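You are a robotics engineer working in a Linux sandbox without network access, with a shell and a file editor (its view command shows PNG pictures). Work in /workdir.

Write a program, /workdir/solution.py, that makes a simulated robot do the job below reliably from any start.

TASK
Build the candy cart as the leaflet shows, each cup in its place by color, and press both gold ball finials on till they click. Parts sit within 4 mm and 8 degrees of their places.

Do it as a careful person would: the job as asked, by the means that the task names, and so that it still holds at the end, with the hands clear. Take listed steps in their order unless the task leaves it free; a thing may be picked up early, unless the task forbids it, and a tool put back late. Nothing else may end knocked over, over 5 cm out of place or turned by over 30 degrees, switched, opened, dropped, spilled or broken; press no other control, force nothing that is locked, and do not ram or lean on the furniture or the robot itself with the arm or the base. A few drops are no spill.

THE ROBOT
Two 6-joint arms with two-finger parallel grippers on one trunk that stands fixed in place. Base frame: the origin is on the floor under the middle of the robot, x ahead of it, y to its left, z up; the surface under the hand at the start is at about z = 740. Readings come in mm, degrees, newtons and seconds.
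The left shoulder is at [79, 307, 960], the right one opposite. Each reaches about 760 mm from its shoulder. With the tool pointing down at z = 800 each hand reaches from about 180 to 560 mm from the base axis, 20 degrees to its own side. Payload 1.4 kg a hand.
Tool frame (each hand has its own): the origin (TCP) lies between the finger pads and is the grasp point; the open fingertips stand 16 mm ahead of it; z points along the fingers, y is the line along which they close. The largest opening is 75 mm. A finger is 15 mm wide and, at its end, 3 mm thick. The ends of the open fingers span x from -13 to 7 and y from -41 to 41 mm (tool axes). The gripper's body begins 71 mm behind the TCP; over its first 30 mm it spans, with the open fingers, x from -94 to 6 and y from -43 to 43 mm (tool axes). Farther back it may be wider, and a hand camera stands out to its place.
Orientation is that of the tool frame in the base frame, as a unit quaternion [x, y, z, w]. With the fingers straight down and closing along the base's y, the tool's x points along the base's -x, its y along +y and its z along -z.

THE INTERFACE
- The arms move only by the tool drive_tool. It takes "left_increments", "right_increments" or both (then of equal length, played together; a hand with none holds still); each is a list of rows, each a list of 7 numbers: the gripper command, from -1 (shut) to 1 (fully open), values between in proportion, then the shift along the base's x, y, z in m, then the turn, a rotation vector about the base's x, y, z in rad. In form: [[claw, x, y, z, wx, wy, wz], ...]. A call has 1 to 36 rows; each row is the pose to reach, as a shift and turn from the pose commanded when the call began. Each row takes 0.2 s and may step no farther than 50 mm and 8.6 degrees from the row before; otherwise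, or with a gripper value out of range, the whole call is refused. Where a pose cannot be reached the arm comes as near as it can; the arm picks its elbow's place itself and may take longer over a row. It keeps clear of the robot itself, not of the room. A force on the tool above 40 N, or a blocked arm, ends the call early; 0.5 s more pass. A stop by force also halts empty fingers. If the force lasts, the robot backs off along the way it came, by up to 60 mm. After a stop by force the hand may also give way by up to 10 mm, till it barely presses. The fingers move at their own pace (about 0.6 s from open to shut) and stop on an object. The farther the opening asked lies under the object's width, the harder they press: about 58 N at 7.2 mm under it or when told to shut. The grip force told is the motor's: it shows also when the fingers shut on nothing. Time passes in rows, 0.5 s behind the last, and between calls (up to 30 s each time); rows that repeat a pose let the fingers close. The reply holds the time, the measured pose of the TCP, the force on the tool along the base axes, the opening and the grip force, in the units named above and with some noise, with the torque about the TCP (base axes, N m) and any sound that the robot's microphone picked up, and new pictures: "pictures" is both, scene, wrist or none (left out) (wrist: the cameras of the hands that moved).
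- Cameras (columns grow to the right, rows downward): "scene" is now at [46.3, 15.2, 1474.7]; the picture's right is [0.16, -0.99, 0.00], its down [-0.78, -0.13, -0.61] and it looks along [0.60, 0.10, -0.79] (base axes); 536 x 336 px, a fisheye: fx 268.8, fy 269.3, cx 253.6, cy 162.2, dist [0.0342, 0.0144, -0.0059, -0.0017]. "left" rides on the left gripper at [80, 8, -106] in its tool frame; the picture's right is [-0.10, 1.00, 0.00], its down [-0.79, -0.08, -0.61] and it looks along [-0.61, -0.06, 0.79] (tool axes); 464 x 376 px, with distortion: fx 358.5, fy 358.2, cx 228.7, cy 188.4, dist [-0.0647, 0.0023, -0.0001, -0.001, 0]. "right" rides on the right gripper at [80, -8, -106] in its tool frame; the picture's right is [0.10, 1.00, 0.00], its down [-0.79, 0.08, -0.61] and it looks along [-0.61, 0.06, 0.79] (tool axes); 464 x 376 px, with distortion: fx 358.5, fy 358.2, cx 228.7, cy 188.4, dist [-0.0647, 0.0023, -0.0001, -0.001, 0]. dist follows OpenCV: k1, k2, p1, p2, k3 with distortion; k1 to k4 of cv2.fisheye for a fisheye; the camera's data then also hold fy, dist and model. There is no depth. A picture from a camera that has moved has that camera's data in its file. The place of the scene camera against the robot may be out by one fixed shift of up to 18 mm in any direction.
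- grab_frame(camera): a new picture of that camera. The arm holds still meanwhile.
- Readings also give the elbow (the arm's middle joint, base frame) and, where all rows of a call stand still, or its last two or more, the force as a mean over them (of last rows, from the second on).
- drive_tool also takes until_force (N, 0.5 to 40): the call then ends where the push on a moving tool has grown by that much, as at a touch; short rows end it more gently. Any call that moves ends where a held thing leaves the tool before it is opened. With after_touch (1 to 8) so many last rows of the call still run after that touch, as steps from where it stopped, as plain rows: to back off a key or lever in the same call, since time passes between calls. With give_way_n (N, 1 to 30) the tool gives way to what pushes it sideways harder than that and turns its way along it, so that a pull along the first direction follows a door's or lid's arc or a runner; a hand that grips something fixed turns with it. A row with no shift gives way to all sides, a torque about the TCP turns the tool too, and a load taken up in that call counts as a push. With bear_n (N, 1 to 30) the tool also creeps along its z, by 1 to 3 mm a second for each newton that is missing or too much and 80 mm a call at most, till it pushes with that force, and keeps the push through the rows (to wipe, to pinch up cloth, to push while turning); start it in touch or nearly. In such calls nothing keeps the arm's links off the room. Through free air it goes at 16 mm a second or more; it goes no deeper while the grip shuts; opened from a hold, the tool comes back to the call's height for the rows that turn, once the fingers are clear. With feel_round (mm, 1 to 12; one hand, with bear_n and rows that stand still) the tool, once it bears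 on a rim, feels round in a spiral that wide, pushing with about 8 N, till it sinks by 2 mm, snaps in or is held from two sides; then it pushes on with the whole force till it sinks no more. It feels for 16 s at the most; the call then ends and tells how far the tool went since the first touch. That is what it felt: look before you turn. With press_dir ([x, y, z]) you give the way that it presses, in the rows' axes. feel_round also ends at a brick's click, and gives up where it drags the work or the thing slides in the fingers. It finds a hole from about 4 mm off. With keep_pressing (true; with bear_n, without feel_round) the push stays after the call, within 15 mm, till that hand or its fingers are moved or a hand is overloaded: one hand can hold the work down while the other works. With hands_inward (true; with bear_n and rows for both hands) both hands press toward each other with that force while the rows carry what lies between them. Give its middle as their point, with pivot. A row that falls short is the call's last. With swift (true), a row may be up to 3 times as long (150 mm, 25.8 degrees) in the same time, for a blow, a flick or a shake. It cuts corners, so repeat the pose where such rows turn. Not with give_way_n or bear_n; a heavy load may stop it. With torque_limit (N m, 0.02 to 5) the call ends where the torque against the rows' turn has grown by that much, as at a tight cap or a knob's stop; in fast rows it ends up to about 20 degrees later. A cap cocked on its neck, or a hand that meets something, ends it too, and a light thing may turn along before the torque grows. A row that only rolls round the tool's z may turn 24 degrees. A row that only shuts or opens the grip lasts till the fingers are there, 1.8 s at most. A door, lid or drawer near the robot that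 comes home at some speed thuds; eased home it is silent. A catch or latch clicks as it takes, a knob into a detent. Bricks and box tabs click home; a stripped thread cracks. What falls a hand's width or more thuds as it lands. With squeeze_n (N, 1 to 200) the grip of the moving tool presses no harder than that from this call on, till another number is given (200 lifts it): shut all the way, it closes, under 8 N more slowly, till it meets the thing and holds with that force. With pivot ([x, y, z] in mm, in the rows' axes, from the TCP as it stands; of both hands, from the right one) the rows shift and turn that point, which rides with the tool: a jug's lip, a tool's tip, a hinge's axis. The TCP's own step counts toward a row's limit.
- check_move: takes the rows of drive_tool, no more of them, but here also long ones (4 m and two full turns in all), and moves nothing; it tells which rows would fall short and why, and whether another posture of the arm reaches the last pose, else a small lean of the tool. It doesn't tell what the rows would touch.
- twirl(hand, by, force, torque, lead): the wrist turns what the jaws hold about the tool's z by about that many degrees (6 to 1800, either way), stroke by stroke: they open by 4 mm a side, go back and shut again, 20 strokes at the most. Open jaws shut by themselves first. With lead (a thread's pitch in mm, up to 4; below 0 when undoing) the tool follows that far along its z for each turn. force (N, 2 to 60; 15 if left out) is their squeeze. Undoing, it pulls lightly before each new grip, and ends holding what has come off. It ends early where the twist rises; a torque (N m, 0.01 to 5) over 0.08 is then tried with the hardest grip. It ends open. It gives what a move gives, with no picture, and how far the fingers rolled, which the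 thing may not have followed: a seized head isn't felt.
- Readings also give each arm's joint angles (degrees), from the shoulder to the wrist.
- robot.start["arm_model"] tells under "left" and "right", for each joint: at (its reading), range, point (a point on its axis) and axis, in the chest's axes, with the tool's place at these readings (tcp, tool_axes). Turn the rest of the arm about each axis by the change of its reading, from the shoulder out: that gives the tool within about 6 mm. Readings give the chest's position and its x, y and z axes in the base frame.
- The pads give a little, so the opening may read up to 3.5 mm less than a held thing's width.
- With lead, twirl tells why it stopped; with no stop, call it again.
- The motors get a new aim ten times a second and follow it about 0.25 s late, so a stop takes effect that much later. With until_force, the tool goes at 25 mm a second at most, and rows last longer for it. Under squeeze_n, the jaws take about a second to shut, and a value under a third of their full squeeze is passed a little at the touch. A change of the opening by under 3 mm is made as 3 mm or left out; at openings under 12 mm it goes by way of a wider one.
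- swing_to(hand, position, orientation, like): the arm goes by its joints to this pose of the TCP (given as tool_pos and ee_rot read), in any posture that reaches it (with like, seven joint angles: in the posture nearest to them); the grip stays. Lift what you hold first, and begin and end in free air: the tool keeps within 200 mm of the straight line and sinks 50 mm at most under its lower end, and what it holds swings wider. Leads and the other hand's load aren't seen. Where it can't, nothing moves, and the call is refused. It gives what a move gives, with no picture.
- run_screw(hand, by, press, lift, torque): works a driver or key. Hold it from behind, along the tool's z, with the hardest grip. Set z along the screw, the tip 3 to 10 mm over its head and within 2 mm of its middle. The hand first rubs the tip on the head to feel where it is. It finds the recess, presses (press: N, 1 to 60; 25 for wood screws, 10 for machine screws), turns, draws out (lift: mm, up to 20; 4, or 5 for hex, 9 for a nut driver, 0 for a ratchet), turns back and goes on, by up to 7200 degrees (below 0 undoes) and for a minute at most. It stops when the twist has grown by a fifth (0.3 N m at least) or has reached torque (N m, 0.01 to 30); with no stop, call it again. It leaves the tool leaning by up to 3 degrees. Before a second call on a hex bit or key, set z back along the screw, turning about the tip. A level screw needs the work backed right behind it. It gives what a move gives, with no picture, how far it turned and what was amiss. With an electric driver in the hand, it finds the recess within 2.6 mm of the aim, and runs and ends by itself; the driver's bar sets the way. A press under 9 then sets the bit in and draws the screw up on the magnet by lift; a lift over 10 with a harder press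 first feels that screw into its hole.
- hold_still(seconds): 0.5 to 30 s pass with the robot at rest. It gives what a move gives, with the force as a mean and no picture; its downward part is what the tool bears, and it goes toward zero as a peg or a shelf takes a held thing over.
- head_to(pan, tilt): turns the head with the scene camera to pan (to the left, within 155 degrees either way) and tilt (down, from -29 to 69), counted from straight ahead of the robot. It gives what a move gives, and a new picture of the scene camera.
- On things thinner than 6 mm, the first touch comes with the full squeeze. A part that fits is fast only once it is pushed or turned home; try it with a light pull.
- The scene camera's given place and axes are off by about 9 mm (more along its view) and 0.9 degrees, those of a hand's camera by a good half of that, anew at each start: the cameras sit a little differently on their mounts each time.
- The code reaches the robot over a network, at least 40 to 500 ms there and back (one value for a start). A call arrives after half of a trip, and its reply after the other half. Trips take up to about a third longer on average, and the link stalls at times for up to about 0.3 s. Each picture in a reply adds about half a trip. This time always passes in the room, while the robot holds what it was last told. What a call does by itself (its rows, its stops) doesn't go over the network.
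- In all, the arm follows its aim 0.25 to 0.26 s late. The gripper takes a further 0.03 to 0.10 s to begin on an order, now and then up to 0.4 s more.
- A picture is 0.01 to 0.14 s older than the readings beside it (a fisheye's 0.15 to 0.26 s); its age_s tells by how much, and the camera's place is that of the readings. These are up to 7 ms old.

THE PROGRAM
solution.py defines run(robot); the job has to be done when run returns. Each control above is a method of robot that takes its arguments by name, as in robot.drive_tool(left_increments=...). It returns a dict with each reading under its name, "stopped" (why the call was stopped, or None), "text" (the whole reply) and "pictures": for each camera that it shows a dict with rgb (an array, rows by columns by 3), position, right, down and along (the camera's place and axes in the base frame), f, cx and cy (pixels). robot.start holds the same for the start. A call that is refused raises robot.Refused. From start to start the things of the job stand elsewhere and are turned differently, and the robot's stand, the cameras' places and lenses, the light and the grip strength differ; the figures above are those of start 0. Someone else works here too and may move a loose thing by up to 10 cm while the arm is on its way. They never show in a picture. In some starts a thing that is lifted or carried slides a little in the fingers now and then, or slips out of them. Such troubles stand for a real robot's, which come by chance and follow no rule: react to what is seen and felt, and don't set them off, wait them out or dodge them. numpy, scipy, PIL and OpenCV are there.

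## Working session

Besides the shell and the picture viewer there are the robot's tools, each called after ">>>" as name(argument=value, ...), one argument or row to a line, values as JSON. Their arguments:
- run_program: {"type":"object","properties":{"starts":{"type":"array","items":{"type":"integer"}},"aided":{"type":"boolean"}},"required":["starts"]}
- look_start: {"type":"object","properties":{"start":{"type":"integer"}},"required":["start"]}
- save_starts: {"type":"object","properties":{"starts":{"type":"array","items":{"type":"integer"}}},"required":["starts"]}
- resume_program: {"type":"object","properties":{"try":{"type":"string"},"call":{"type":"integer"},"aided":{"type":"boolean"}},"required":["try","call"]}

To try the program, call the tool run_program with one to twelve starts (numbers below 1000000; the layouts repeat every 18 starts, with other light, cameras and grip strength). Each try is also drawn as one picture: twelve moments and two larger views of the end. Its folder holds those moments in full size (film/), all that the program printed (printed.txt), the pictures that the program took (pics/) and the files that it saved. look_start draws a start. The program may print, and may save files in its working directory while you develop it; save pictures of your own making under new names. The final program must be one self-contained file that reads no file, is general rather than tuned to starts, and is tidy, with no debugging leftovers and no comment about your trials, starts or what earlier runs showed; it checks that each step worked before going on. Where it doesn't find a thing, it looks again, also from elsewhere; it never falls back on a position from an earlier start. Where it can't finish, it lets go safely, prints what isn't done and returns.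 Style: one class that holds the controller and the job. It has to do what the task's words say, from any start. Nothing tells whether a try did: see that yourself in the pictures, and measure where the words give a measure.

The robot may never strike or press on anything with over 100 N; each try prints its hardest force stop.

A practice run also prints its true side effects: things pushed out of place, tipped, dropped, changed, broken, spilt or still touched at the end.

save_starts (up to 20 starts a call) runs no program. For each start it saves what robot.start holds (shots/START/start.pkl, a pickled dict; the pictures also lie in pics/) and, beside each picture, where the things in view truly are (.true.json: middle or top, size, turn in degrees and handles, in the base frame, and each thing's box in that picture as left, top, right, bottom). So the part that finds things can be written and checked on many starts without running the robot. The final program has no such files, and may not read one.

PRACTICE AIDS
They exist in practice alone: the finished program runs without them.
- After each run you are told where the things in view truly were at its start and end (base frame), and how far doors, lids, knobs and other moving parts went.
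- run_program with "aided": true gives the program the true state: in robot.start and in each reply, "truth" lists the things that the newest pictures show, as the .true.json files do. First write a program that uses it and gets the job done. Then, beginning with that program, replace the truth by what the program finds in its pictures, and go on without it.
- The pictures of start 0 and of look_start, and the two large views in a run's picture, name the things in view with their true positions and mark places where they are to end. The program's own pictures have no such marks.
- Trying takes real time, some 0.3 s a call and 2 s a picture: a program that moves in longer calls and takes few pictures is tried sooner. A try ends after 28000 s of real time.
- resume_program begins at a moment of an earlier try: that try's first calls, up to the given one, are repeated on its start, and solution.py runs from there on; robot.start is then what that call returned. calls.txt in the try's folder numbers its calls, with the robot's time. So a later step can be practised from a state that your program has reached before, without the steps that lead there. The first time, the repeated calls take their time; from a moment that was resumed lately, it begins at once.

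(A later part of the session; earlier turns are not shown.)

```bash
cd /workdir; cat src/p1_math.py src/p2_mesh.py src/p4_kit.py
```

```text
import copy
import functools
import itertools
from types import SimpleNamespace

import cv2
import numpy as np
from scipy.linalg import block_diag
from scipy.ndimage import distance_transform_edt
from scipy.sparse import coo_matrix
from scipy.sparse.csgraph import connected_components, dijkstra
from scipy.spatial.transform import Rotation

# ---------------------------------------------------------------- rigid motions (mm, degrees)

X, Y, Z = np.eye(3)
norm, inv = np.linalg.norm, np.linalg.inv


def unit(v):
    v = np.asarray(v, float)
    return v / np.maximum(norm(v, axis=-1, keepdims=True), 1e-12)


def skew(v):
    return np.array([[0, -v[2], v[1]], [v[2], 0, -v[0]], [-v[1], v[0], 0.0]])


def pose(position=(0, 0, 0), rotation=None):
    frame = np.eye(4)
    frame[:3, 3] = position
    if rotation is not None:
        frame[:3, :3] = rotation
    return frame


def shift(x=0.0, y=0.0, z=0.0):
    return pose((x, y, z))


def turn(axis, degrees=None):
    """A turn about an axis; without degrees, the axis is a rotation vector in radians."""
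    size = np.sqrt(np.dot(axis, axis))
    angle = size if degrees is None else np.radians(degrees)
    k = skew(np.divide(axis, max(size, 1e-12)))
    return pose(rotation=np.eye(3) + np.sin(angle) * k + (1 - np.cos(angle)) * k @ k)


def turn_vector(frame):
    r = frame[:3, :3]
    v = np.array([r[2, 1] - r[1, 2], r[0, 2] - r[2, 0], r[1, 0] - r[0, 1]]) / 2
    sine, cosine = np.sqrt(v @ v), (np.trace(r) - 1) / 2
    if cosine < -0.99:
        return Rotation.from_matrix(r).as_rotvec()
    return v * (np.arctan2(sine, cosine) / sine if sine > 1e-9 else 1.0)


def moved(frame, step):
    """The frame after a step (shift, rotation vector) given in its own axes."""
    return frame @ pose(step[:3]) @ turn(step[3:])


def step_between(a, b):
    relative = inv(a) @ b
    return np.r_[relative[:3, 3], turn_vector(relative)]


def gap(a, b):
    """Distance and angle between two frames."""
    step = step_between(a, b)
    return norm(step[:3]), np.degrees(norm(step[3:]))


def carry(frame, points):
    return np.asarray(points, float) @ frame[:3, :3].T + frame[:3, 3]


def carry_all(frames, points):
    return points @ frames[:, :3, :3].transpose(0, 2, 1) + frames[:, None, :3, 3]


def heading(frame):
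    return np.degrees(np.arctan2(frame[1, 0], frame[0, 0]))


def wrap(degrees, period=360):
    return (degrees + period / 2) % period - period / 2


def aligning(a, b):
    """The smallest turn that takes direction a to direction b."""
    axis = np.cross(unit(a), unit(b))
    if norm(axis) < 1e-9:
        axis = np.cross(a, [0.3, 0.5, 0.8])
    return turn(axis, np.degrees(np.arccos(np.clip(unit(a) @ unit(b), -1, 1))))


def spread(mm, degrees):
    """The covariance of a step with these standard deviations."""
    return np.diag(np.r_[np.broadcast_to(mm, 3), np.radians(np.broadcast_to(degrees, 3))] ** 2)


def adjoint(frame):
    """Takes a step in the axes of `frame` to the same motion in the axes of its parent."""
    r = frame[:3, :3]
    return np.block([[r, skew(frame[:3, 3]) @ r], [np.zeros((3, 3)), r]])


# ---------------------------------------------------------------- building shapes
# A face is (outlines, colour): the first outline runs anticlockwise, the others are holes.

def ring(radius, x=0.0, y=0.0, count=24, start=0, end=None):
    angles = np.radians(np.arange(count) * 360 / count if end is None else np.linspace(start, end, count))
    return np.c_[x + radius * np.cos(angles), y + radius * np.sin(angles)]


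def oblong(length, width, x=0.0, y=0.0, corner=0.0):
    signs = ((1, 1), (-1, 1), (-1, -1), (1, -1))
    return np.vstack([ring(corner, x + a * (length / 2 - corner), y + b * (width / 2 - corner),
                           5 if corner else 1, 90 * k, 90 * k + 90) for k, (a, b) in enumerate(signs)])


def mirrored(half):
    """A whole outline from its right half, which runs upward."""
    half = np.array(half, float)
    return np.vstack([half, (half[half[:, 0] > 0] * [-1, 1])[::-1]])


def at_height(outline, z):
    return np.c_[outline, np.full(len(outline), z)]


def prism(outline, low, high, colour, rim=None, holes=()):
    outlines = [np.array(outline, float)] + [np.array(hole, float)[::-1] for hole in holes]
    faces = [([at_height(o, high) for o in outlines], colour),
             ([at_height(o[::-1], low) for o in outlines], colour)]
    for o in outlines:
        for a, b in zip(o, np.roll(o, -1, axis=0)):
            faces.append(([np.array([[*a, low], [*b, low], [*b, high], [*a, high]])], rim or colour))
    return faces


def lathe(profile, colour, count=24):
    """A turned body from (radius, height) points, which run upward on its outside."""
    faces = []
    for (r0, z0), (r1, z1) in zip(profile, profile[1:]):
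        a, b = at_height(ring(r0, count=count), z0), at_height(ring(r1, count=count), z1)
        if z0 == z1:
            outlines = [a, b[::-1]] if r0 > r1 else [b[::-1], a]
            faces.append((outlines[:2 if min(r0, r1) else 1], colour))
        else:
            faces += [([np.array([a[k - 1], a[k], b[k], b[k - 1]])], colour) for k in range(count)]
    return faces


def placed(frame, faces):
    return [([carry(frame, o) for o in outlines], colour) for outlines, colour in faces]


def solid(faces):
    """Joins faces into a mesh that knows its edges and its smooth patches."""
    index, points, loops, normals, owners = {}, [], [], [], {}
    for number, (outlines, _) in enumerate(faces):
        loops.append([])
        for outline in outlines:
            loop = [index.setdefault(tuple(key), len(index)) for key in np.round(outline * 100).astype(int)]
            for k, point in zip(loop, outline):
                if k == len(points):
                    points.append(point)
            loops[-1].append(np.array(loop))
            for a, b in zip(loop, loop[1:] + loop[:1]):
                if a != b:
                    owners.setdefault((min(a, b), max(a, b)), []).append(number)
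        normals.append(np.cross(outlines[0], np.roll(outlines[0], -1, axis=0)).sum(0))
    points, normals = np.array(points), unit(normals)
    colours = np.array([colour for _, colour in faces], float)
    ends = np.array(list(owners))
    sides = np.array([(o[0], o[-1]) for o in owners.values()])
    one, two = sides.T
    smooth = ((normals[one] * normals[two]).sum(1) > 0.82) & (colours[one] == colours[two]).all(1) & (one != two)
    links = coo_matrix((np.ones(smooth.sum()), (one[smooth], two[smooth])), (len(faces),) * 2)
    return SimpleNamespace(points=points, loops=loops, normals=normals, colours=colours, ends=ends, sides=sides,
                           anchors=points[[face[0][0] for face in loops]], smooth=smooth,
                           patches=connected_components(links, directed=False)[1],
                           corners=np.concatenate([face[0] for face in loops]),
                           starts=np.cumsum([0] + [len(face[0]) for face in loops[:-1]]))


# ---------------------------------------------------------------- the kit

TABLE = 740.0
WOOD, BURNT, DOWEL, GOLD = (205, 177, 126), (64, 53, 42), (210, 150, 95), (200, 163, 65)
WHITE, PINK, MDF, TAB, DARK = (225, 218, 200), (205, 125, 140), (148, 130, 102), (100, 80, 62), (60, 60, 58)
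ROSE, SNOW = (222, 140, 168), (222, 217, 210)
SAME = np.eye(4)
FACING_Y = turn(X, 90)
ACROSS = turn(Z, 90)
FACING_X = ACROSS @ FACING_Y
DOWN = turn(Y, 180)
HALF_TURNS = np.array([SAME, turn(Z, 180)])
YAWS = np.array([turn(Z, angle) for angle in range(0, 360, 15)])
SPINS = np.array([turn(Y, angle) @ flip for angle in range(0, 360, 15) for flip in HALF_TURNS])


def block(length, width, low, high, x=0.0, y=0.0, corner=0.0, frame=SAME):
    """A box with rounded upright edges that stands for part of a thing when clearances are checked."""
    return frame @ shift(x, y, (low + high) / 2), [length / 2 - corner, width / 2 - corner, (high - low) / 2, corner, 0]


def drum(radius, low, high, x=0.0, y=0.0, frame=SAME):
    return block(2 * radius, 2 * radius, low, high, x, y, radius, frame)


def pinches(point, width, tilts=range(-30, 56, 10), frame=SAME, cost=0.0, pad=8.0):
    """Grips that close along y with the pads on a point; a tilt above zero lowers the camera's side."""
    return [SimpleNamespace(frame=frame @ pose(point) @ turn(Y, -tilt) @ DOWN @ shift(z=-pad), width=width,
                            cost=cost + abs(tilt - 10) / 100) for tilt in tilts]


def kind(faces, blocks, grips=(), turns=HALF_TURNS, rests=(SAME,), squeeze=200, rough=0.1, flat=1, tips=180):
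    """A kind of thing: `turns` leave it unchanged, `rests` are the ways in which it may lie on the table,
    and its shape is known to within `rough`."""
    mesh = solid(faces)
    a, b = mesh.points[mesh.ends.T]
    along = np.vstack([a + part * (b - a) for part in np.linspace(0, 1, 9)])
    cell = max(4.0, np.ptp(along, axis=0).max() / 14)
    hull = along[np.unique(np.round(along / [cell, cell, cell / 2]), axis=0, return_index=True)[1]]
    middle = (along.min(0) + along.max(0)) / 2
    for grip in grips:
        x, y, z = carry(inv(grip.frame), along).T
        grip.depth = 15 - z[(x < 8) & (x > -25) & (np.abs(y) < grip.width / 2 + 8)].min()
    return SimpleNamespace(mesh=mesh, blocks=blocks, hull=hull, middle=middle, radius=norm(along - middle, axis=1).max(),
                           grips=grips, turns=turns, squeeze=squeeze, rough=rough, flat=flat, tips=tips,
                           shows=1 - np.abs(unit(turn_vector(turns[2]))) if len(turns) > 2 else 1,
                           rests=[shift(z=TABLE - carry(rest, along)[:, 2].min()) @ rest for rest in rests])


def plate(outline, thickness, colour, rim=None, holes=(), frame=FACING_Y):
    return placed(frame, prism(outline, -thickness / 2, thickness / 2, colour, rim, holes))


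def tab(width, depth, thickness, x=0.0):
    return plate(mirrored([(width / 2 - 1.3, -depth), (width / 2, 1.3 - depth), (width / 2, -0.05)]) + [x, 0], thickness, TAB)


def make_deck():
    recesses = [ring(18.6, x) for x in (-54, 0, 54)]
    slots = [oblong(20.2, 6, x, y) for x in (-48, 48) for y in (-39, 39)] + [oblong(6, 28.3, x) for x in (-95, 95)]
    faces = prism(oblong(214.3, 96.3, corner=4.8), -11.8, 0, WOOD, BURNT, recesses + slots)
    faces += [([at_height(recess, -5.7)], WOOD) for recess in recesses]
    faces += prism(oblong(13.6, 96, 30), -29.4, -11.9, WOOD)
    axle = shift(30, 0, -19.3) @ FACING_Y
    faces += placed(axle, lathe([(0, -82.2), (4.9, -82.2), (5.9, -81.2), (5.9, -48), (5.9, 48), (5.9, 81.2), (4.9, 82.2), (0, 82.2)], DOWEL))
    blocks = [block(214, 96, -12, -9), drum(6, -82, 82, frame=axle), block(14, 96, -30, -12, 30)]
    leg = [(-44, -66), (-32, -66), (-24, -32), (24, -32), (32, -66), (44, -66), (40, -11.8), (-40, -11.8)]
    hook = [(-153, 0), (-130, -8), (-107.2, -12), (-107.2, 0), (-128, 4.1), (-130, 22.2), (-133, 22.2), (-135.5, 17.2),
            (-135.5, 7.1), (-146.5, 7.1), (-146.5, 17.2), (-149, 22.2), (-152.2, 22.2)]
    for side in (-1, 1):
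        faces += plate(leg, 6, WOOD, BURNT, frame=shift(87 * side) @ FACING_X)
        faces += plate(hook, 6, WOOD, BURNT, frame=shift(y=33 * side) @ FACING_Y)
        faces.append(([at_height(ring(2.45, 30, 73 * side, 16), -13.3)], (40, 25, 15)))
        blocks += [block(6, 88, -66, -12, 87 * side), block(25, 6, -8, 22, -140.5, 33 * side), block(22, 6, -12, 3, -118, 33 * side),
                   block(214, 29, -9, 0, 0, 33.5 * side), block(34, 38, -9, 0, 90 * side)]
    grips = [grip for x in (-27, 27) for yaw in (-90, 90) for grip in pinches((0, 0, 3.2), 17, range(0, 51, 10), shift(x) @ turn(Z, yaw))]
    return kind(faces, blocks, grips, SAME[None], tips=12)


def make_wheel():
    windows = [np.vstack([ring(36.9, count=6, start=a + 3.5, end=a + 41.5), ring(13.1, count=2, start=a + 35, end=a + 10)])
               for a in range(0, 360, 45)]
    hub = lathe([(6.2, -7.6), (6.6, -8), (11, -8), (11, 8), (6.6, 8), (6.2, 7.6), (6.2, -7.6)], WHITE)
    faces = plate(ring(45, count=64), 5.9, PINK, BURNT, windows + [ring(9)]) + placed(FACING_Y, hub)
    return kind(faces, [drum(45, -3, 3, frame=FACING_Y), drum(11, -8, 8, frame=FACING_Y)],
                pinches((0, 0, 37), 6, (-25, 0, 25)), SPINS, [FACING_Y])


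def make_pin():
    faces = lathe([(0, 0), (2.25, 0), (2.25, 10.8), (2.8, 10.85), (6.35, 14.1), (6.35, 25.2), (5.5, 27.5), (4, 29), (0, 29)], GOLD, 20)
    grips = pinches((1, 0, 20.5), 12.7) + pinches((1, 0, 24), 12.7, (-15, -10, -5, 0, 5), cost=0.5)
    grips += pinches((0, 0, 19.5), 12.7, (-55, -48, 55, 65), cost=1, pad=12)
    return kind(faces, [drum(2.3, 0, 12), drum(6.4, 13, 29)], grips, YAWS, [SAME, FACING_Y, DOWN])


def make_handle():
    knob = lathe([(4.8, 37.5), (5.8, 37.5), (9, 40.5), (9, 48.5), (6, 51.5), (0, 51.5)], GOLD, 20)
    faces = placed(FACING_Y, knob + placed(DOWN, knob) + lathe([(4.75, -37.5), (4.75, 37.5)], DOWEL, 20))
    blocks = [drum(r, low, high, frame=FACING_Y) for r, low, high in ((4.8, -38, 38), (9, 38, 51.5), (9, -51.5, -38))]
    return kind(faces, blocks, pinches((0, 0, 1), 9.6, frame=ACROSS), SPINS)


def make_cup(colour, candy):
    faces = lathe([(0, 0), (16.6, 0), (21.7, 34), (20, 29)], colour, 32) + lathe([(19.98, 29), (0, 29)], candy, 32)
    return kind(faces, [drum(19, 0, 17), drum(22, 17, 35)], pinches((0, 0, 27), 44), YAWS, squeeze=9, rough=0.5, flat=0, tips=15)


def make_rail():
    scallops = [ring(7, 14 * k, 17.3, 9, 0, 180)[:9 if k == -5 else 8] for k in range(5, -6, -1)]
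    holes = [ring(2.2, 14 * k, 15.1, 12) for k in range(-5, 6)]
    faces = plate(np.vstack([[(-77, 0), (77, 0)], *scallops]), 5.9, WHITE, BURNT, holes)
    faces += tab(20, 10.8, 5.6, -48) + tab(20, 10.8, 5.6, 48)
    grips = [grip for x in (-21, -7, 7, 21) for grip in pinches((x, 0, 13), 6, cost=abs(x) / 50)]
    return kind(faces, [block(154, 6, 0, 24), block(116, 6, -11, 0)], grips, rests=[FACING_Y])


def make_upright():
    widths = (22, 22, 21.6, 19.4, 16.4, 13.9, 13, 14, 16.5, 19.5, 21.6, 22, 22)
    star = np.where(np.arange(10)[:, None] % 2, 3.9, 8) * ring(1, count=10, start=90, end=414) + [0, 92]
    faces = plate(mirrored(np.c_[widths, np.linspace(0, 112.1, 13)]), 6, WHITE, BURNT, [star]) + tab(28, 10.6, 5.7)
    faces += lathe([(2.85, 112.15), (2.85, 127.7), (2.1, 128.5), (0, 128.5)], DOWEL, 16)
    blocks = [block(44, 6, -11, 35), block(32, 6, 35, 77), block(44, 6, 77, 112), drum(3, 112, 129)]
    grips = pinches((0, 0, 74), 6) + pinches((0, 0, 100), 6, cost=0.2) + pinches((0, 0, 104), 44, frame=ACROSS, cost=0.2)
    return kind(faces, blocks, grips, rests=[FACING_Y])


def make_canopy():
    faces = prism(oblong(234, 100), 0, 5.7, SNOW, BURNT, [ring(3.4, x, 0, 16) for x in (-95, 95)])[1:]
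    for k in range(-6, 7):
        colour, holes = SNOW if k % 2 else ROSE, [ring(3.4, 19 * k, 0, 16)[::-1]] * (abs(k) == 5)
        faces.append(([at_height(outline, 5.7) for outline in [oblong(18, 100, 18 * k)] + holes], colour))
        flap = np.vstack([ring(8.98, 18 * k, -8.3, 7, 180, 360), [(18 * k + 8.98, -0.03), (18 * k - 8.98, -0.03)]])
        for y in (-49, 49):
            faces += plate(flap, 2, colour, frame=shift(y=y) @ FACING_Y)
    faces += prism(oblong(64, 22, corner=3), 5.75, 21.8, SNOW, None, [oblong(22.5, 4.6)])
    faces.append(([at_height(oblong(22.55, 4.65), 20.8)], (90, 90, 85)))
    blocks = [block(234, 100, 0, 6), block(64, 22, 6, 22), block(234, 2, -17, 0, 0, -49), block(234, 2, -17, 0, 0, 49)]
    grips = [grip for x in (-16, -8, 0, 8) for grip in pinches((x, 0, 16.5), 22, range(-20, 51, 10), cost=abs(x) / 10)]
    grips += pinches((0, 0, 16), 64, range(-20, 51, 10), ACROSS, 0.5)
    return kind(faces, blocks, grips)


def make_ball():
    faces = lathe([(3.2, 8), (3.2, 0), (7.25, 0), (9.2, 2), (10.5, 4.5), (11.2, 7.5), (11.45, 11), (11.05, 14.5), (9.85, 17.5),
                   (7.7, 20), (4.3, 22), (0, 22)], GOLD)
    return kind(faces, [drum(11.5, 5, 16), drum(9, 0, 22)], pinches((0, 0, 11), 23), YAWS, flat=0)


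def make_board():
    outline = mirrored([(15.8, 0), (16.5, 1.7), (21.2, 2.3), (25.2, 5.5), (27.4, 9.1), (27.9, 12.5), (26.9, 17.2), (25.4, 23),
                        (26.6, 26.9), (30, 29.8), (26.7, 32.5), (25.5, 36.5), (26.6, 41.5), (27.9, 46.9), (27.2, 51.6),
                        (24.5, 55), (20.9, 57.3), (16.5, 57.7), (11.8, 56.4), (7.7, 55.3), (3.8, 55.8), (0, 59.7)])
    return kind(plate(outline, 4, DARK, TAB) + tab(22, 9.5, 3.8), [block(58, 4, 0, 59), block(22, 4, -10, 0)],
                pinches((0, 0, 30), 4, range(-40, 61, 10)), rests=[FACING_Y])


def make_cradle():
    faces = prism(oblong(28, 66), 0, 1, MDF)
    for y in (-29, 29):
        faces += plate(mirrored([(11, 1.05), (11, 20), (5.8, 20), (5.8, 16.3)]), 7.4, MDF, frame=shift(y=y) @ FACING_Y)
    return kind(faces, [block(28, 68, 0, 2), block(22, 8, 0, 20, 0, -29), block(22, 8, 0, 20, 0, 29)], rough=1.5)


def make_stand():
    holes = [ring(2.7, -60.5, 0, 12), ring(2.7, -105, 0, 12), oblong(22.5, 4.6)]
    return kind(prism(oblong(172, 44.5, -42.6, 0, 3), -18, 0, MDF, BURNT, holes), [block(172, 45, -18, 0, -42.6)], turns=SAME[None], rough=0.5)


def make_rack():
    return kind(prism(oblong(249, 210, 104.5, 0, 3), -18, 0, MDF, BURNT), [block(249, 210, -18, 0, 104.5)], turns=SAME[None], rough=0.5)


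def make_leaflet():
    sheet = turn(Y, 30) @ shift(z=153.5) @ FACING_X
    return kind(plate(oblong(429, 307), 1, (280, 275, 260), frame=sheet), [block(435, 312, -3, 60, frame=sheet), block(100, 435, 0, 190, 150)],
                turns=SAME[None], rough=6)


def make_beam():
    """The beam on which the arms are mounted."""
    faces = [face for y in range(-385, 386, 110) for face in prism(oblong(110, 109.9, 108, y), 795, 861, DARK)]
    return kind(faces, [block(300, 880, 790, 862, 14)])


KINDS = {"deck": make_deck(), "wheel": make_wheel(), "pin": make_pin(), "handle": make_handle(),
         "teal": make_cup((50, 125, 117), (180, 182, 174)), "orange": make_cup((190, 113, 44), (165, 140, 55)),
         "purple": make_cup((105, 72, 135), (165, 115, 133)), "rail": make_rail(), "upright": make_upright(),
         "canopy": make_canopy(), "ball": make_ball(), "board": make_board(), "cradle": make_cradle(),
         "stand": make_stand(), "rack": make_rack(), "leaflet": make_leaflet(), "beam": make_beam()}


def seat(frame, depth, way=Z, base="deck", span=20, play=0.4):
    """Where a part belongs on its base. It goes in against `way`, for `depth` mm; it has to be lined up
    to within `play`, as far as `span` from its middle."""
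    return SimpleNamespace(frame=frame, depth=depth, way=way, base=base, out=way * (depth + 10), span=span, play=play)


LEAFLET = {"wheel": [seat(shift(30, 57 * side, -19.3), 33, side * Y, play=0.7) for side in (-1, 1)],
           "pin": [seat(shift(30, 73 * side, -24.4), 11) for side in (-1, 1)],
           "handle": [seat(shift(-141, 0, 11.9), 15, span=35, play=0.7)],
           **{cup: [seat(shift(x, 0, -5.7), 6, play=0.7)] for cup, x in (("teal", -54), ("orange", 0), ("purple", 54))},
           "rail": [seat(shift(y=39 * side), 11, span=55) for side in (-1, 1)],
           "upright": [seat(shift(95 * side) @ ACROSS, 11) for side in (-1, 1)],
           "canopy": [seat(shift(z=112.1), 16.4, span=95, play=0.6)],
           "ball": [seat(shift(95 * side, 0, 5.7), 11, base="canopy") for side in (-1, 1)],
           "board": [seat(shift(z=21.8), 10, base="canopy")]}
NAMES = {part: [part] if len(seats) == 1 else [part + " 1", part + " 2"] for part, seats in LEAFLET.items()}
PACKED = {**{f"wheel {k + 1}": ("rack", shift(0, y, 33) @ ACROSS) for k, y in enumerate((-52, 52))},
          **{f"rail {k + 1}": ("rack", shift(x) @ ACROSS) for k, x in enumerate((60, 120))},
          **{f"upright {k + 1}": ("rack", shift(185, y) @ ACROSS) for k, y in enumerate((-45, 45))},
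          "board": ("stand", SAME), "handle": ("cradle", shift(z=21))}


def finger_sections(opening):
    """Cross-sections of one finger in the tool's axes, from its root to its tip."""
    sizes = ((-59.5, -66, 8.2, 4, 24.4), (-47.6, -58.9, 5.8, 3, 22.6), (-21.4, -38.2, 6.2, 1.5, 11.3),
             (-8.7, -26.3, 5.2, 0.6, 7.4), (14.1, -6.8, 6.3, 0.1, 2.8), (15.3, -5.1, 1.3, 0.15, 1.2))
    return np.array([[(back, inner, z), (front, inner, z), (front, outer, z), (back, 0.6 * outer + 0.4 * inner, z)]
                     for z, back, front, inner, outer in sizes]) + [0, opening / 2, 0]


def make_finger(side):
    sections, faces = (finger_sections(0) * [1, side, 1])[:, ::side], []
    for a, b in zip(sections, sections[1:]):
        for k in range(4):
            faces += [([np.array([a[k - 1], a[k], b[k]])], DARK), ([np.array([a[k - 1], b[k], b[k - 1]])], DARK)]
    mesh = solid(faces + [([sections[0][::-1]], DARK), ([sections[-1]], DARK)])
    mesh.smooth[:], mesh.patches[:] = True, 0
    return mesh


FINGERS = {side: make_finger(side) for side in (-1, 1)}
GRIPPER = SimpleNamespace(middle=np.array([0, 0, -15.0]), radius=50, rough=0.5)


SLIDER = (8, 0, -53)
```

```bash
cd /workdir; cat src/p3_vision.py src/p5_arm.py
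```

```text
# ---------------------------------------------------------------- fitting shapes to pictures
# A body is (mesh, frame), with the frame given in the camera's axes.

MAT = (84, 104, 87)


def make_view(picture):
    """A picture without its lens distortion, with the gradients that the edge fits need."""
    height, width = picture["rgb"].shape[:2]
    lens = np.array([[picture["f"], 0, picture["cx"]], [0, picture.get("fy", picture["f"]), picture["cy"]], [0, 0, 1.0]])
    dist = np.array(picture.get("dist", np.zeros(5)), float)
    fisheye = picture.get("model") == "fisheye"
    f = picture["f"] * (1.15 if fisheye else 1)
    size = (int(width * 1.6), int(height * 1.45)) if fisheye else (width + 16, height + 12)
    centre = np.array([picture["cx"] / width * size[0], picture["cy"] / height * size[1]])
    pinhole = np.array([[f, 0, centre[0]], [0, f, centre[1]], [0, 0, 1.0]])
    u, v = (cv2.fisheye if fisheye else cv2).initUndistortRectifyMap(lens, dist, np.eye(3), pinhole, size, cv2.CV_32FC1)
    image = cv2.remap(picture["rgb"].astype(np.float32), u, v, cv2.INTER_CUBIC, borderMode=cv2.BORDER_REPLICATE)
    image = cv2.GaussianBlur(np.maximum(image, 0), (0, 0), 0.7)
    level = cv2.GaussianBlur(image.mean(2), (0, 0), 2.0)[..., None] + 20
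    slopes = [cv2.Scharr(image, cv2.CV_32F, a, 1 - a) / 32 for a in (1, 0)]
    axes = Rotation.from_matrix(np.array([picture[k] for k in ("right", "down", "along")]).T).as_matrix()
    return SimpleNamespace(image=image, level=level, slopes=slopes, f=f, centre=centre, size=np.array(size),
                           valid=(u > 1) & (u < width - 2) & (v > 1) & (v < height - 2),
                           frame=pose(picture["position"], axes))


def project(view, points):
    return points[..., :2] / np.maximum(points[..., 2:], 1.0) * view.f + view.centre


def rays(view, pixels):
    flat = (np.asarray(pixels, float) - view.centre) / view.f
    return np.concatenate([flat, np.ones(flat.shape[:-1] + (1,))], -1)


def pick(image, pixels):
    """Values of an image between its pixels."""
    flat = pixels.reshape(len(pixels), -1, 2).astype(np.float32)
    values = cv2.remap(image, flat, None, cv2.INTER_LINEAR, borderMode=cv2.BORDER_REPLICATE)
    return values.reshape(pixels.shape[:-1] + (-1,))


def render(view, bodies, onto=None):
    """Draws bodies: for each pixel its nearness (1 / depth) and the face seen there (0 is the bare table)."""
    if onto is None:
        onto = SimpleNamespace(near=np.zeros(view.valid.shape, np.float32), face=np.zeros(view.valid.shape, np.int32),
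                               colours=np.array([MAT], float), patches=np.zeros(1, int))
    near, seen, colours, patches, firsts = onto.near.copy(), onto.face.copy(), [onto.colours], [onto.patches], []
    across, down = [((np.arange(n) - c) / view.f).astype(np.float32) for n, c in zip(view.size, view.centre)]
    for mesh, frame in bodies:
        first = sum(map(len, patches))
        firsts.append(first)
        points, normals = carry(frame, mesh.points), mesh.normals @ frame[:3, :3].T
        offsets = (normals * carry(frame, mesh.anchors)).sum(1)
        colours.append(mesh.colours * (0.48 + 0.52 * np.maximum(normals @ view.frame[2, :3], -0.2))[:, None])
        patches.append(mesh.patches + first)
        pixels = np.c_[project(view, points), points[:, 2]]
        low, high = [op.reduceat(pixels[mesh.corners], mesh.starts) for op in (np.minimum, np.maximum)]
        boxes = np.c_[np.maximum(low[:, :2], 0), np.minimum(high[:, :2] + 2, view.size)].astype(int)
        fine = np.round(np.clip(pixels[:, :2], -3e4, 3e4) * 16).astype(np.int32)
        for k in np.flatnonzero((offsets < 0) & (low[:, 2] > 8) & (boxes[:, :2] < boxes[:, 2:]).all(1)):
            x0, y0, x1, y1 = boxes[k]
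            mask = np.zeros((y1 - y0, x1 - x0), np.uint8)
            cv2.fillPoly(mask, [fine[loop] - (16 * x0, 16 * y0) for loop in mesh.loops[k]], 1, shift=4)
            a, b, c = (normals[k] / offsets[k]).tolist()
            nearness = np.minimum((a * across[x0:x1] + c) + b * down[y0:y1, None], 1 / low[k, 2])
            front = (nearness > near[y0:y1, x0:x1]) & mask.view(bool)
            near[y0:y1, x0:x1][front] = nearness[front]
            seen[y0:y1, x0:x1][front] = first + k
    return SimpleNamespace(near=near, face=seen, colours=np.vstack(colours), patches=np.concatenate(patches), firsts=firsts)


def tinted(colours):
    """Colours with their tint enlarged, since light and shade change it least."""
    grey = colours.mean(-1, keepdims=True)
    return grey + 2.5 * (colours - grey)


def visible_edges(view, bodies, drawn, spacing):
    """Points along the edges that the drawing shows, with their normals and the step in colour expected there."""
    found = []
    for (mesh, frame), first in zip(bodies, drawn.firsts):
        points = carry(frame, mesh.points)
        front = ((mesh.normals @ frame[:3, :3].T) * carry(frame, mesh.anchors)).sum(1) < 0
        one, two = front[mesh.sides.T]
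        edges = np.flatnonzero(np.where(mesh.smooth, one != two, one | two) & (points[mesh.ends, 2] > 8).all(1))
        a, b = points[mesh.ends[edges].T]
        runs = project(view, b) - project(view, a)
        lengths = np.minimum(norm(runs, axis=1), 900) + 1e-6
        marks = np.arange(spacing / 2, lengths.sum(), spacing)
        k = np.searchsorted(np.cumsum(lengths), marks)
        part = 1 - (np.cumsum(lengths)[k] - marks) / lengths[k]
        spots = a[k] + part[:, None] * (b - a)[k]
        normals = unit(runs[k, ::-1] * [1, -1])
        beside = np.round(project(view, spots) + np.array([-1.7, 1.7])[:, None, None] * normals).astype(int)
        u, v = np.clip(beside, 0, view.size - 1).transpose(2, 0, 1)
        faces = drawn.face[v, u]
        patches, own = drawn.patches[faces], mesh.patches[mesh.sides[edges[k]].T] + first
        mine = (patches == own[0]) | (patches == own[1])
        keep = (view.valid[v, u] & (drawn.near[v, u] * (spots[:, 2] - np.where(mine, 12, 3)) < 1)).all(0)
        keep &= (patches[0] != patches[1]) & mine.any(0)
        colours = drawn.colours[faces]
        step = tinted(colours[1] - colours[0]) / (colours.mean((0, 2))[:, None] + 20)
        found.append([value[keep] for value in (spots, normals, step, edges[k], part)])
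    spots, normals, step, edges, part = map(np.concatenate, zip(*found))
    return SimpleNamespace(spots=spots, normals=normals, step=step, edges=edges, part=part)


def edge_strength(view, edges, pixels):
    """How well the picture shows each edge at its row of pixels (0 to 1), and the size of the gradient there."""
    gx, gy = pick(view.slopes[0], pixels), pick(view.slopes[1], pixels)
    nx, ny = edges.normals.T[:, :, None, None]
    across, along = tinted(gx * nx + gy * ny), tinted(gy * nx - gx * ny)
    size = np.sqrt((across ** 2).sum(2)) + 1e-6
    contrast = size / pick(view.level, pixels)[..., 0]
    agreement = (across * unit(edges.step)[:, None]).sum(2) / size
    doubt = 0.1 + 0.6 * np.exp(-(edges.step ** 2).sum(1) / 0.25)[:, None]
    straight = size ** 2 / (size ** 2 + 2 * (along ** 2).sum(2))
    return contrast ** 2 / (contrast ** 2 + 0.006) * straight * (doubt + (1 - doubt) * np.clip(agreement + 0.3, 0, 1)), size


def edge_peaks(view, edges, reach):
    """The three likeliest places of each edge along its normal: offsets in pixels, and strengths."""
    offsets = np.arange(-reach - 1, reach + 2.0)
    pixels = project(view, edges.spots)[:, None] + offsets[:, None] * edges.normals[:, None]
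    strength, size = edge_strength(view, edges, pixels)
    before, here, after = size[:, :-2], size[:, 1:-1], size[:, 2:]
    strength = strength[:, 1:-1] * ((here >= before) & (here > after))
    places = offsets[1:-1] + np.clip((after - before) / (2 * np.maximum(2 * here - before - after, 1e-6)), -0.5, 0.5)
    best = np.argsort(-strength, axis=1)[:, :3]
    return np.take_along_axis(places, best, 1), np.take_along_axis(strength, best, 1)


def edge_jacobian(view, frame, local, normals):
    """How far each edge point moves along its normal for a step of the frame."""
    points = carry(frame, local)
    slope = np.c_[normals, -(normals * points[:, :2]).sum(1) / points[:, 2]] * (view.f / points[:, 2:])
    slope = slope @ frame[:3, :3]
    return np.c_[slope, np.cross(local, slope)]


def match_weights(misses, strengths, width):
    """Shares each edge among its peaks: the mean miss and how much it counts."""
    likely = strengths * np.exp(-0.5 * (misses / width) ** 2)
    total = likely.sum(1) + 1e-9
    return (likely * misses).sum(1) / total, total / (total + 0.25)


def settle(view, edges, drawn_at, frame, guess, stiffness, reach):
    """Moves a frame till the edges, which were drawn at another frame, lie on the picture's."""
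    local = carry(inv(drawn_at), edges.spots)
    edges = SimpleNamespace(spots=carry(frame, local), normals=edges.normals, step=edges.step)
    origin = project(view, edges.spots)
    places, strengths = edge_peaks(view, edges, reach)
    for width in np.geomspace(max(reach / 2, 1.2), 0.8, 4 + reach):
        now = ((project(view, carry(frame, local)) - origin) * edges.normals).sum(1)
        misses, weights = match_weights(places - now[:, None], strengths, width)
        jacobian = edge_jacobian(view, frame, local, edges.normals)
        weighted = jacobian.T * weights / (1.5 * width) ** 2
        information = weighted @ jacobian + stiffness
        frame = moved(frame, np.linalg.solve(information, weighted @ misses + stiffness @ step_between(frame, guess)))
    off = step_between(frame, guess)
    hits = (strengths * np.exp(-0.5 * (places - now[:, None]) ** 2)).max(1)
    return SimpleNamespace(frame=frame, cov=inv(information), score=hits.mean(), count=len(hits), strain=off @ stiffness @ off)


def best_shifts(view, edges, reach, count):
    """The shifts in the picture at which the edges match best."""
    stride = 2 if reach > 8 else 1
    steps = np.arange(-(reach // stride), reach // stride + 1) * stride
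    shifts = np.stack(np.meshgrid(steps, steps), -1).reshape(-1, 2)
    some = np.linspace(0, len(edges.spots) - 1, min(len(edges.spots), 130)).astype(int)
    few = SimpleNamespace(normals=edges.normals[some], step=edges.step[some])
    scores = edge_strength(view, few, project(view, edges.spots[some])[:, None] + shifts)[0].mean(0)
    table = cv2.GaussianBlur(scores.reshape(len(steps), -1), (0, 0), 0.7)
    peaks = np.flatnonzero(table == cv2.dilate(table, np.ones((5, 5))))
    return shifts[peaks[np.argsort(-table.ravel()[peaks])[:count]]]


def merit(result):
    return result.score - 0.004 * result.strain


def fit(view, parts, guess, cov, behind=None, search=0, start=None):
    """Fits rigid parts, each a (mesh, place), whose common frame is near `guess` with covariance `cov`.

    `behind` is a drawing of everything else; `search` is how many pixels the guess may be off.
    The result holds the frame, its covariance and a score: the share of the edges that were found.
    """
    stiffness = inv(cov)
    result = SimpleNamespace(frame=guess if start is None else start)
    for k, reach in enumerate((12, 6, 4, 3)[0 if search > 15 else 1 if search else 2:]):
        frame = result.frame
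        bodies = [(mesh, frame @ place) for mesh, place in parts]
        edges = visible_edges(view, bodies, render(view, bodies, behind), 3.0)
        if len(edges.spots) < 8:
            return SimpleNamespace(frame=guess, cov=cov, score=0.0, count=0, strain=0.0)
        starts = [frame]
        if search and not k:
            depth = np.median(edges.spots[:, 2])
            starts = [shift(*(s * depth / view.f)) @ frame for s in best_shifts(view, edges, int(search), 4)]
        result = max((settle(view, edges, frame, begin, guess, stiffness, reach) for begin in starts), key=merit)
    return result


# ---------------------------------------------------------------- searching the table by colour

WORKPLACE = np.array([(165, -580), (860, 580)])


def likeness(view, colour):
    """How much each pixel looks like a colour (0 to 1). The picture is first balanced on the green mat."""
    if not hasattr(view, "tones"):
        logs = np.log(view.image + 10)
        excess = np.where(view.valid, logs[..., 1] - np.maximum(logs[..., 0], logs[..., 2]), -1)
        green = excess >= min(0.06, np.percentile(excess, 97))
        view.tones, view.likeness = logs - (np.median(logs[green], 0) - np.log(np.add(MAT, 10))).astype(np.float32), {}
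    if colour not in view.likeness:
        miss = view.tones - np.log(np.float32(colour) + 10)
        light, leeway = miss.mean(2), 0.012 + 0.25 * np.log(np.add(colour, 10) / np.add(MAT, 10)).var().item()
        busy = (cv2.blur(light ** 2, (5, 5)) - cv2.blur(light, (5, 5)) ** 2) / 0.01 if colour == MAT else 0
        view.likeness[colour] = np.exp(-miss.var(2) / leeway - light ** 2 / 0.4 - busy)
    return view.likeness[colour]


def probes(bodies, radius):
    """Points that tell bodies from above, as (x, y, z, colour, inside): some on them, and some around them."""
    cell, far = max(radius / 50, 0.7), 2e4
    view = SimpleNamespace(f=far / cell, centre=np.array([110, 110]), size=np.array([221, 221]),
                           valid=np.ones((221, 221), bool), frame=shift(z=far) @ turn(X, 180))
    drawn = render(view, [(mesh, inv(view.frame) @ frame) for mesh, frame in bodies])
    away, (rows, columns) = distance_transform_edt(drawn.face == 0, return_indices=True)
    found = []
    for inside, mask, count in ((True, away == 0, 60), (False, np.abs(away * cell - 6 - radius / 20) < cell, 30)):
        v, u = np.nonzero(mask)
        for k in np.random.default_rng(0).permutation(len(v))[:count]:
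            nearest = rows[v[k], u[k]], columns[v[k], u[k]]
            colour = tuple(np.round(drawn.colours[drawn.face[nearest]] / 12) * 12)
            found.append((cell * (u[k] - 110), cell * (110 - v[k]), 6 * round((far - 1 / drawn.near[nearest]) / 6), colour, inside))
    return found


def sweep(sights, bodies, radius, period, area):
    """The likeliest places of bodies on the table, as (score, frame). A sight is (view, camera frame, open pixels)."""
    cell = np.clip(radius / 14, 2.5, 8)
    border = int(2.2 * radius / cell) + 4
    inner = (np.ptp(area, axis=0) / cell).astype(int)
    corner, maps, points = area[0] - border * cell, {}, probes(bodies, radius)
    for key in {point[2:] for point in points}:
        z, colour, inside = key
        total = np.zeros((*(inner[::-1] + 2 * border), 2), np.float32)
        for view, camera, clear in sights:
            plane = (inv(camera) @ [[cell, 0, corner[0]], [0, cell, corner[1]], [0, 0, z], [0, 0, 1]])[:3]
            plane = np.vstack([view.f * plane[:2] + np.outer(view.centre, plane[2]), plane[2]])
            evidence = (likeness(view, colour) - likeness(view, MAT)) * clear * (1 if inside else -1)
            total += cv2.warpPerspective(np.dstack([evidence, clear]), plane, total.shape[1::-1], flags=cv2.WARP_INVERSE_MAP | cv2.INTER_LINEAR)
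        maps[key] = total[..., 0] / np.maximum(total[..., 1], min(len(sights), 1.6))
    yaws, scores = np.arange(0, period, np.clip(500 / radius, 4, 20)), []
    for yaw in yaws:
        parts = np.zeros((2, *inner[::-1]), np.float32)
        for point in points:
            u, v = np.round(turn(Z, yaw)[:2, :2] @ point[:2] / cell).astype(int) + border
            parts[int(point[4])] += maps[point[2:]][v:v + inner[1], u:u + inner[0]]
        scores.append(parts[1] / 90 + np.minimum(parts[0] / 90, parts[1] / 120))
    scores, places = np.array(scores), []
    for _ in range(6):
        k, v, u = np.unravel_index(scores.argmax(), scores.shape)
        places.append((scores[k, v, u], shift(*area[0] + cell * np.array([u, v])) @ turn(Z, yaws[k])))
        near = int(max(radius / 4, 14) / cell)
        scores[np.abs(wrap(yaws - yaws[k], period)) < 50, max(v - near, 0):v + near + 1, max(u - near, 0):u + near + 1] = -1
    return places


# ---------------------------------------------------------------- the arms

HANDS = ("left", "right")
OTHER = {"left": "right", "right": "left"}
JOINTS = [0, 1, 3, 4, 5, 6]
FAR, HOVER = 60.0, 10.0


def read_tool(reply, hand):
    return pose(reply[hand + "_tool_pos"], Rotation.from_quat(reply[hand + "_ee_rot"]).as_matrix())


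def chain(mounts, postures):
    """The frames of the six links and of the tool, for each row of joint angles."""
    frames, frame = [], SAME
    for mount, angles in zip(mounts, np.radians(np.atleast_2d(postures)).T):
        spin = np.tile(SAME, (len(angles), 1, 1))
        spin[:, 0, 0] = spin[:, 1, 1] = np.cos(angles)
        spin[:, 1, 0], spin[:, 0, 1] = np.sin(angles), -np.sin(angles)
        frame = frame @ mount @ spin
        frames.append(frame)
    return np.stack(frames + [frame @ mounts[6]], 1)


def bends(arm, tools):
    """The six angles by which an arm of the drawn size is bent when its tool is at these frames."""
    wrist = tools[:, :3, :3] @ arm.wrist + tools[:, :3, 3] - arm.foot
    swing = np.arctan2(wrist[:, 1], wrist[:, 0])
    outward = np.c_[np.cos(swing), np.sin(swing), np.zeros(len(swing))]
    across, along = tools[:, :3, 0], tools[:, :3, 2]
    pitch = np.arctan2((along * outward).sum(1), -along[:, 2])
    side = np.arcsin(np.clip(outward[:, 0] * along[:, 1] - outward[:, 1] * along[:, 0], -1, 1))
    inward = -np.cos(pitch)[:, None] * outward - np.sin(pitch)[:, None] * Z
    roll = np.arctan2((across * np.cross(along, inward)).sum(1), (across * inward).sum(1))
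    offset, upper, fore, link = arm.lengths
    out, up = norm(wrist[:, :2], axis=1) - offset - link * np.sin(pitch), wrist[:, 2] + link * np.cos(pitch)
    span = np.hypot(out, up)
    elbow = np.arccos(np.clip((upper ** 2 + fore ** 2 - span ** 2) / (2 * upper * fore), -1, 1))
    shoulder = np.arctan2(up, out) + np.arccos(np.clip((upper ** 2 + span ** 2 - fore ** 2) / (2 * upper * span), -1, 1))
    return np.degrees(np.c_[swing, shoulder, elbow, pitch - shoulder - elbow, side, roll])


def solve(arm, mounts, tools):
    """Joint angles for these tool frames, and how many degrees they keep from the joints' ends (below 0: out of reach)."""
    aims = tools = np.reshape(tools, (-1, 4, 4))
    middle = arm.limits.mean(1)
    for _ in range(4):
        postures = wrap(arm.start + arm.signs * (bends(arm, aims) - arm.bent) - middle) + middle
        miss = inv(chain(mounts, postures)[:, 6]) @ tools
        aims = aims @ miss
    room = np.minimum(postures - arm.limits[:, 0], arm.limits[:, 1] - postures).min(1)
    return postures, np.where(norm(miss[:, :3, 3], axis=1) < 1, room, -99)


def make_arm(start, hand):
    """An arm's chain of mounts, and balls that enclose it as (link, place on the link, radius)."""
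    model, chest = start["arm_model"][hand], pose(start["chest position"], np.transpose(start["chest axes"]))
    posture, points = np.array(model["at"])[JOINTS], carry(chest, model["point"])[JOINTS]
    axes = unit(np.array(model["axis"])[JOINTS] @ chest[:3, :3].T)
    tool = chest @ pose(model["tcp"], Rotation.from_matrix(np.transpose(model["tool_axes"])).as_matrix())
    links = [pose(point) @ aligning(Z, axis) for point, axis in zip(points, axes)]
    mounts = [inv(a) @ b @ turn(Z, -angle) for a, b, angle in zip([SAME] + links, links + [tool], [*posture, 0])]
    _, shoulder, elbow, knuckle, motor, housing = points
    wrist, foot = housing + axes[5] * (axes[5] @ (motor - housing)), np.r_[points[0, :2], shoulder[2]]
    arm = SimpleNamespace(mounts=mounts, start=posture, limits=np.array(model["range"])[JOINTS], foot=foot,
                          wrist=carry(inv(tool), wrist), lengths=norm(np.diff([foot, shoulder, elbow, knuckle, wrist], axis=0), axis=1))
    arm.bent = bends(arm, tool[None])[0]
    arm.signs = np.sign(np.diag(wrap(bends(arm, chain(mounts, posture + np.eye(6))[:, 6]) - arm.bent)))
    rise = np.cross(unit(knuckle - elbow), axes[2])
    balls = [(1, shoulder + part * (elbow - shoulder), 46) for part in np.linspace(0, 1, 6)]
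    balls += [(2, elbow + part * (knuckle - elbow) + 60 * (1 - part) * rise, 46) for part in np.linspace(0, 1, 7)]
    balls += [(3, wrist + 1.3 * (motor - wrist), 42), (3, (knuckle + motor) / 2, 42), (3, wrist, 40)]
    arm.balls = [(link, carry(inv(links[link]), point), radius) for link, point, radius in balls]
    return arm


@functools.cache
def gripper_balls(opening):
    """Balls that enclose the gripper and its camera, with points over the fingers: their places and their radii."""
    balls = [(x, y, -80, 22) for x in (-76, -44, -12) for y in (-32, 0, 32)]
    balls += [(x, side * (opening / 2 + 10), -68, 17) for x in (-78, -55, -32, -9) for side in (-1, 1)]
    balls += [(-44, 0, -135, 36), (-44, 0, -108, 36), (5, 0, -128, 14), (30, 0, -124, 14), (55, 0, -120, 15), (86, 0, -114, 27)]
    sections = finger_sections(opening)[::-1]
    for z in (15.3, 14, 10, 5, 0, -6, -12, -19, -27, -36, -46, -58):
        corners = np.array([[np.interp(-z, -sections[:, 0, 2], values) for values in corner.T] for corner in sections.transpose(1, 0, 2)])
        count = int(np.ceil((corners[1, 0] - corners[0, 0]) / 9)) + 1
        points = np.vstack([np.linspace(corners[2], corners[3], count), np.linspace(corners[0], corners[1], count)[::2]])
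        balls += [(x, side * y, z, 0) for x, y, z in points for side in (-1, 1)]
    return np.array(balls)[:, :3], np.array(balls)[:, 3]


def grip_stations(shape, frame, out):
    """Tool frames by grip and turn for a thing at a frame: on it, drawn back from it, and with it moved by `out`."""
    tools = frame @ shape.turns[None] @ np.array([grip.frame for grip in shape.grips])[:, None]
    backs = np.array([[shift(z=-part * (grip.depth + HOVER)) for part in (0, 0.35, 1)] for grip in shape.grips])
    lifts = np.array([pose(part * out) for part in (0.5, 1)])
    return np.concatenate([tools[:, :, None] @ backs[:, None], lifts @ tools[:, :, None]], 2)


def penalty(margin):
    """The cost of keeping only so many mm or degrees from a limit."""
    return np.where(margin > 1, 4 / np.maximum(margin, 1), np.inf)


def crowding(shape, frame, stations, blocks, play, wanted=True):
    """The cost of how near the gripper, opened by `play`, comes to blocks at the stations of each grip and turn."""
    costs, own = np.full(stations.shape[:2], np.inf), [(frame @ place, size) for place, size in shape.blocks]
    for width in {grip.width for grip in shape.grips}:
        chosen = np.isinf(costs) & wanted & np.array([grip.width == width for grip in shape.grips])[:, None]
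        places, radii = gripper_balls(round(min(width + play, 75)))
        points = carry_all(stations[chosen].reshape(-1, 4, 4), places)
        touching = clearance(points, radii, own).reshape(-1, 5)[:, :3].min(1) < 1
        costs[chosen] = penalty(clearance(points, radii, blocks).reshape(-1, 5).min(1) * ~touching)
    return costs


def clearance(points, radii, blocks):
    """For each row of balls, the least distance to any block (FAR at the most)."""
    flat, sizes = points.reshape(-1, 3), np.broadcast_to(radii, points.shape[:2]).ravel()
    least, low, high = np.full(len(flat), FAR), flat.T - sizes - FAR / 2, flat.T + sizes + FAR / 2
    lowest, highest = low.min(1, initial=1e9), high.max(1, initial=-1e9)
    for frame, (a, b, c, corner, puff) in blocks:
        extent = np.abs(frame[:3, :3]) @ [a + corner, b + corner, c] + puff
        first, last = frame[:3, 3] - extent, frame[:3, 3] + extent
        if (first < highest).all() and (last > lowest).all():
            near = np.flatnonzero((low[2] < last[2]) & (high[1] > first[1]) & (low[1] < last[1]))
            near = near[(high[0, near] > first[0]) & (low[0, near] < last[0])]
            x, y, z = (np.abs((flat[near] - frame[:3, 3]) @ frame[:3, :3]) - [a, b, c]).T
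            side = np.hypot(np.maximum(x, 0), np.maximum(y, 0)) + np.minimum(np.maximum(x, y), 0) - corner
            distance = np.hypot(np.maximum(side, 0), np.maximum(z, 0)) + np.minimum(np.maximum(side, z), 0)
            least[near] = np.minimum(least[near], distance - puff - sizes[near])
    return least.reshape(points.shape[:2]).min(1)
```

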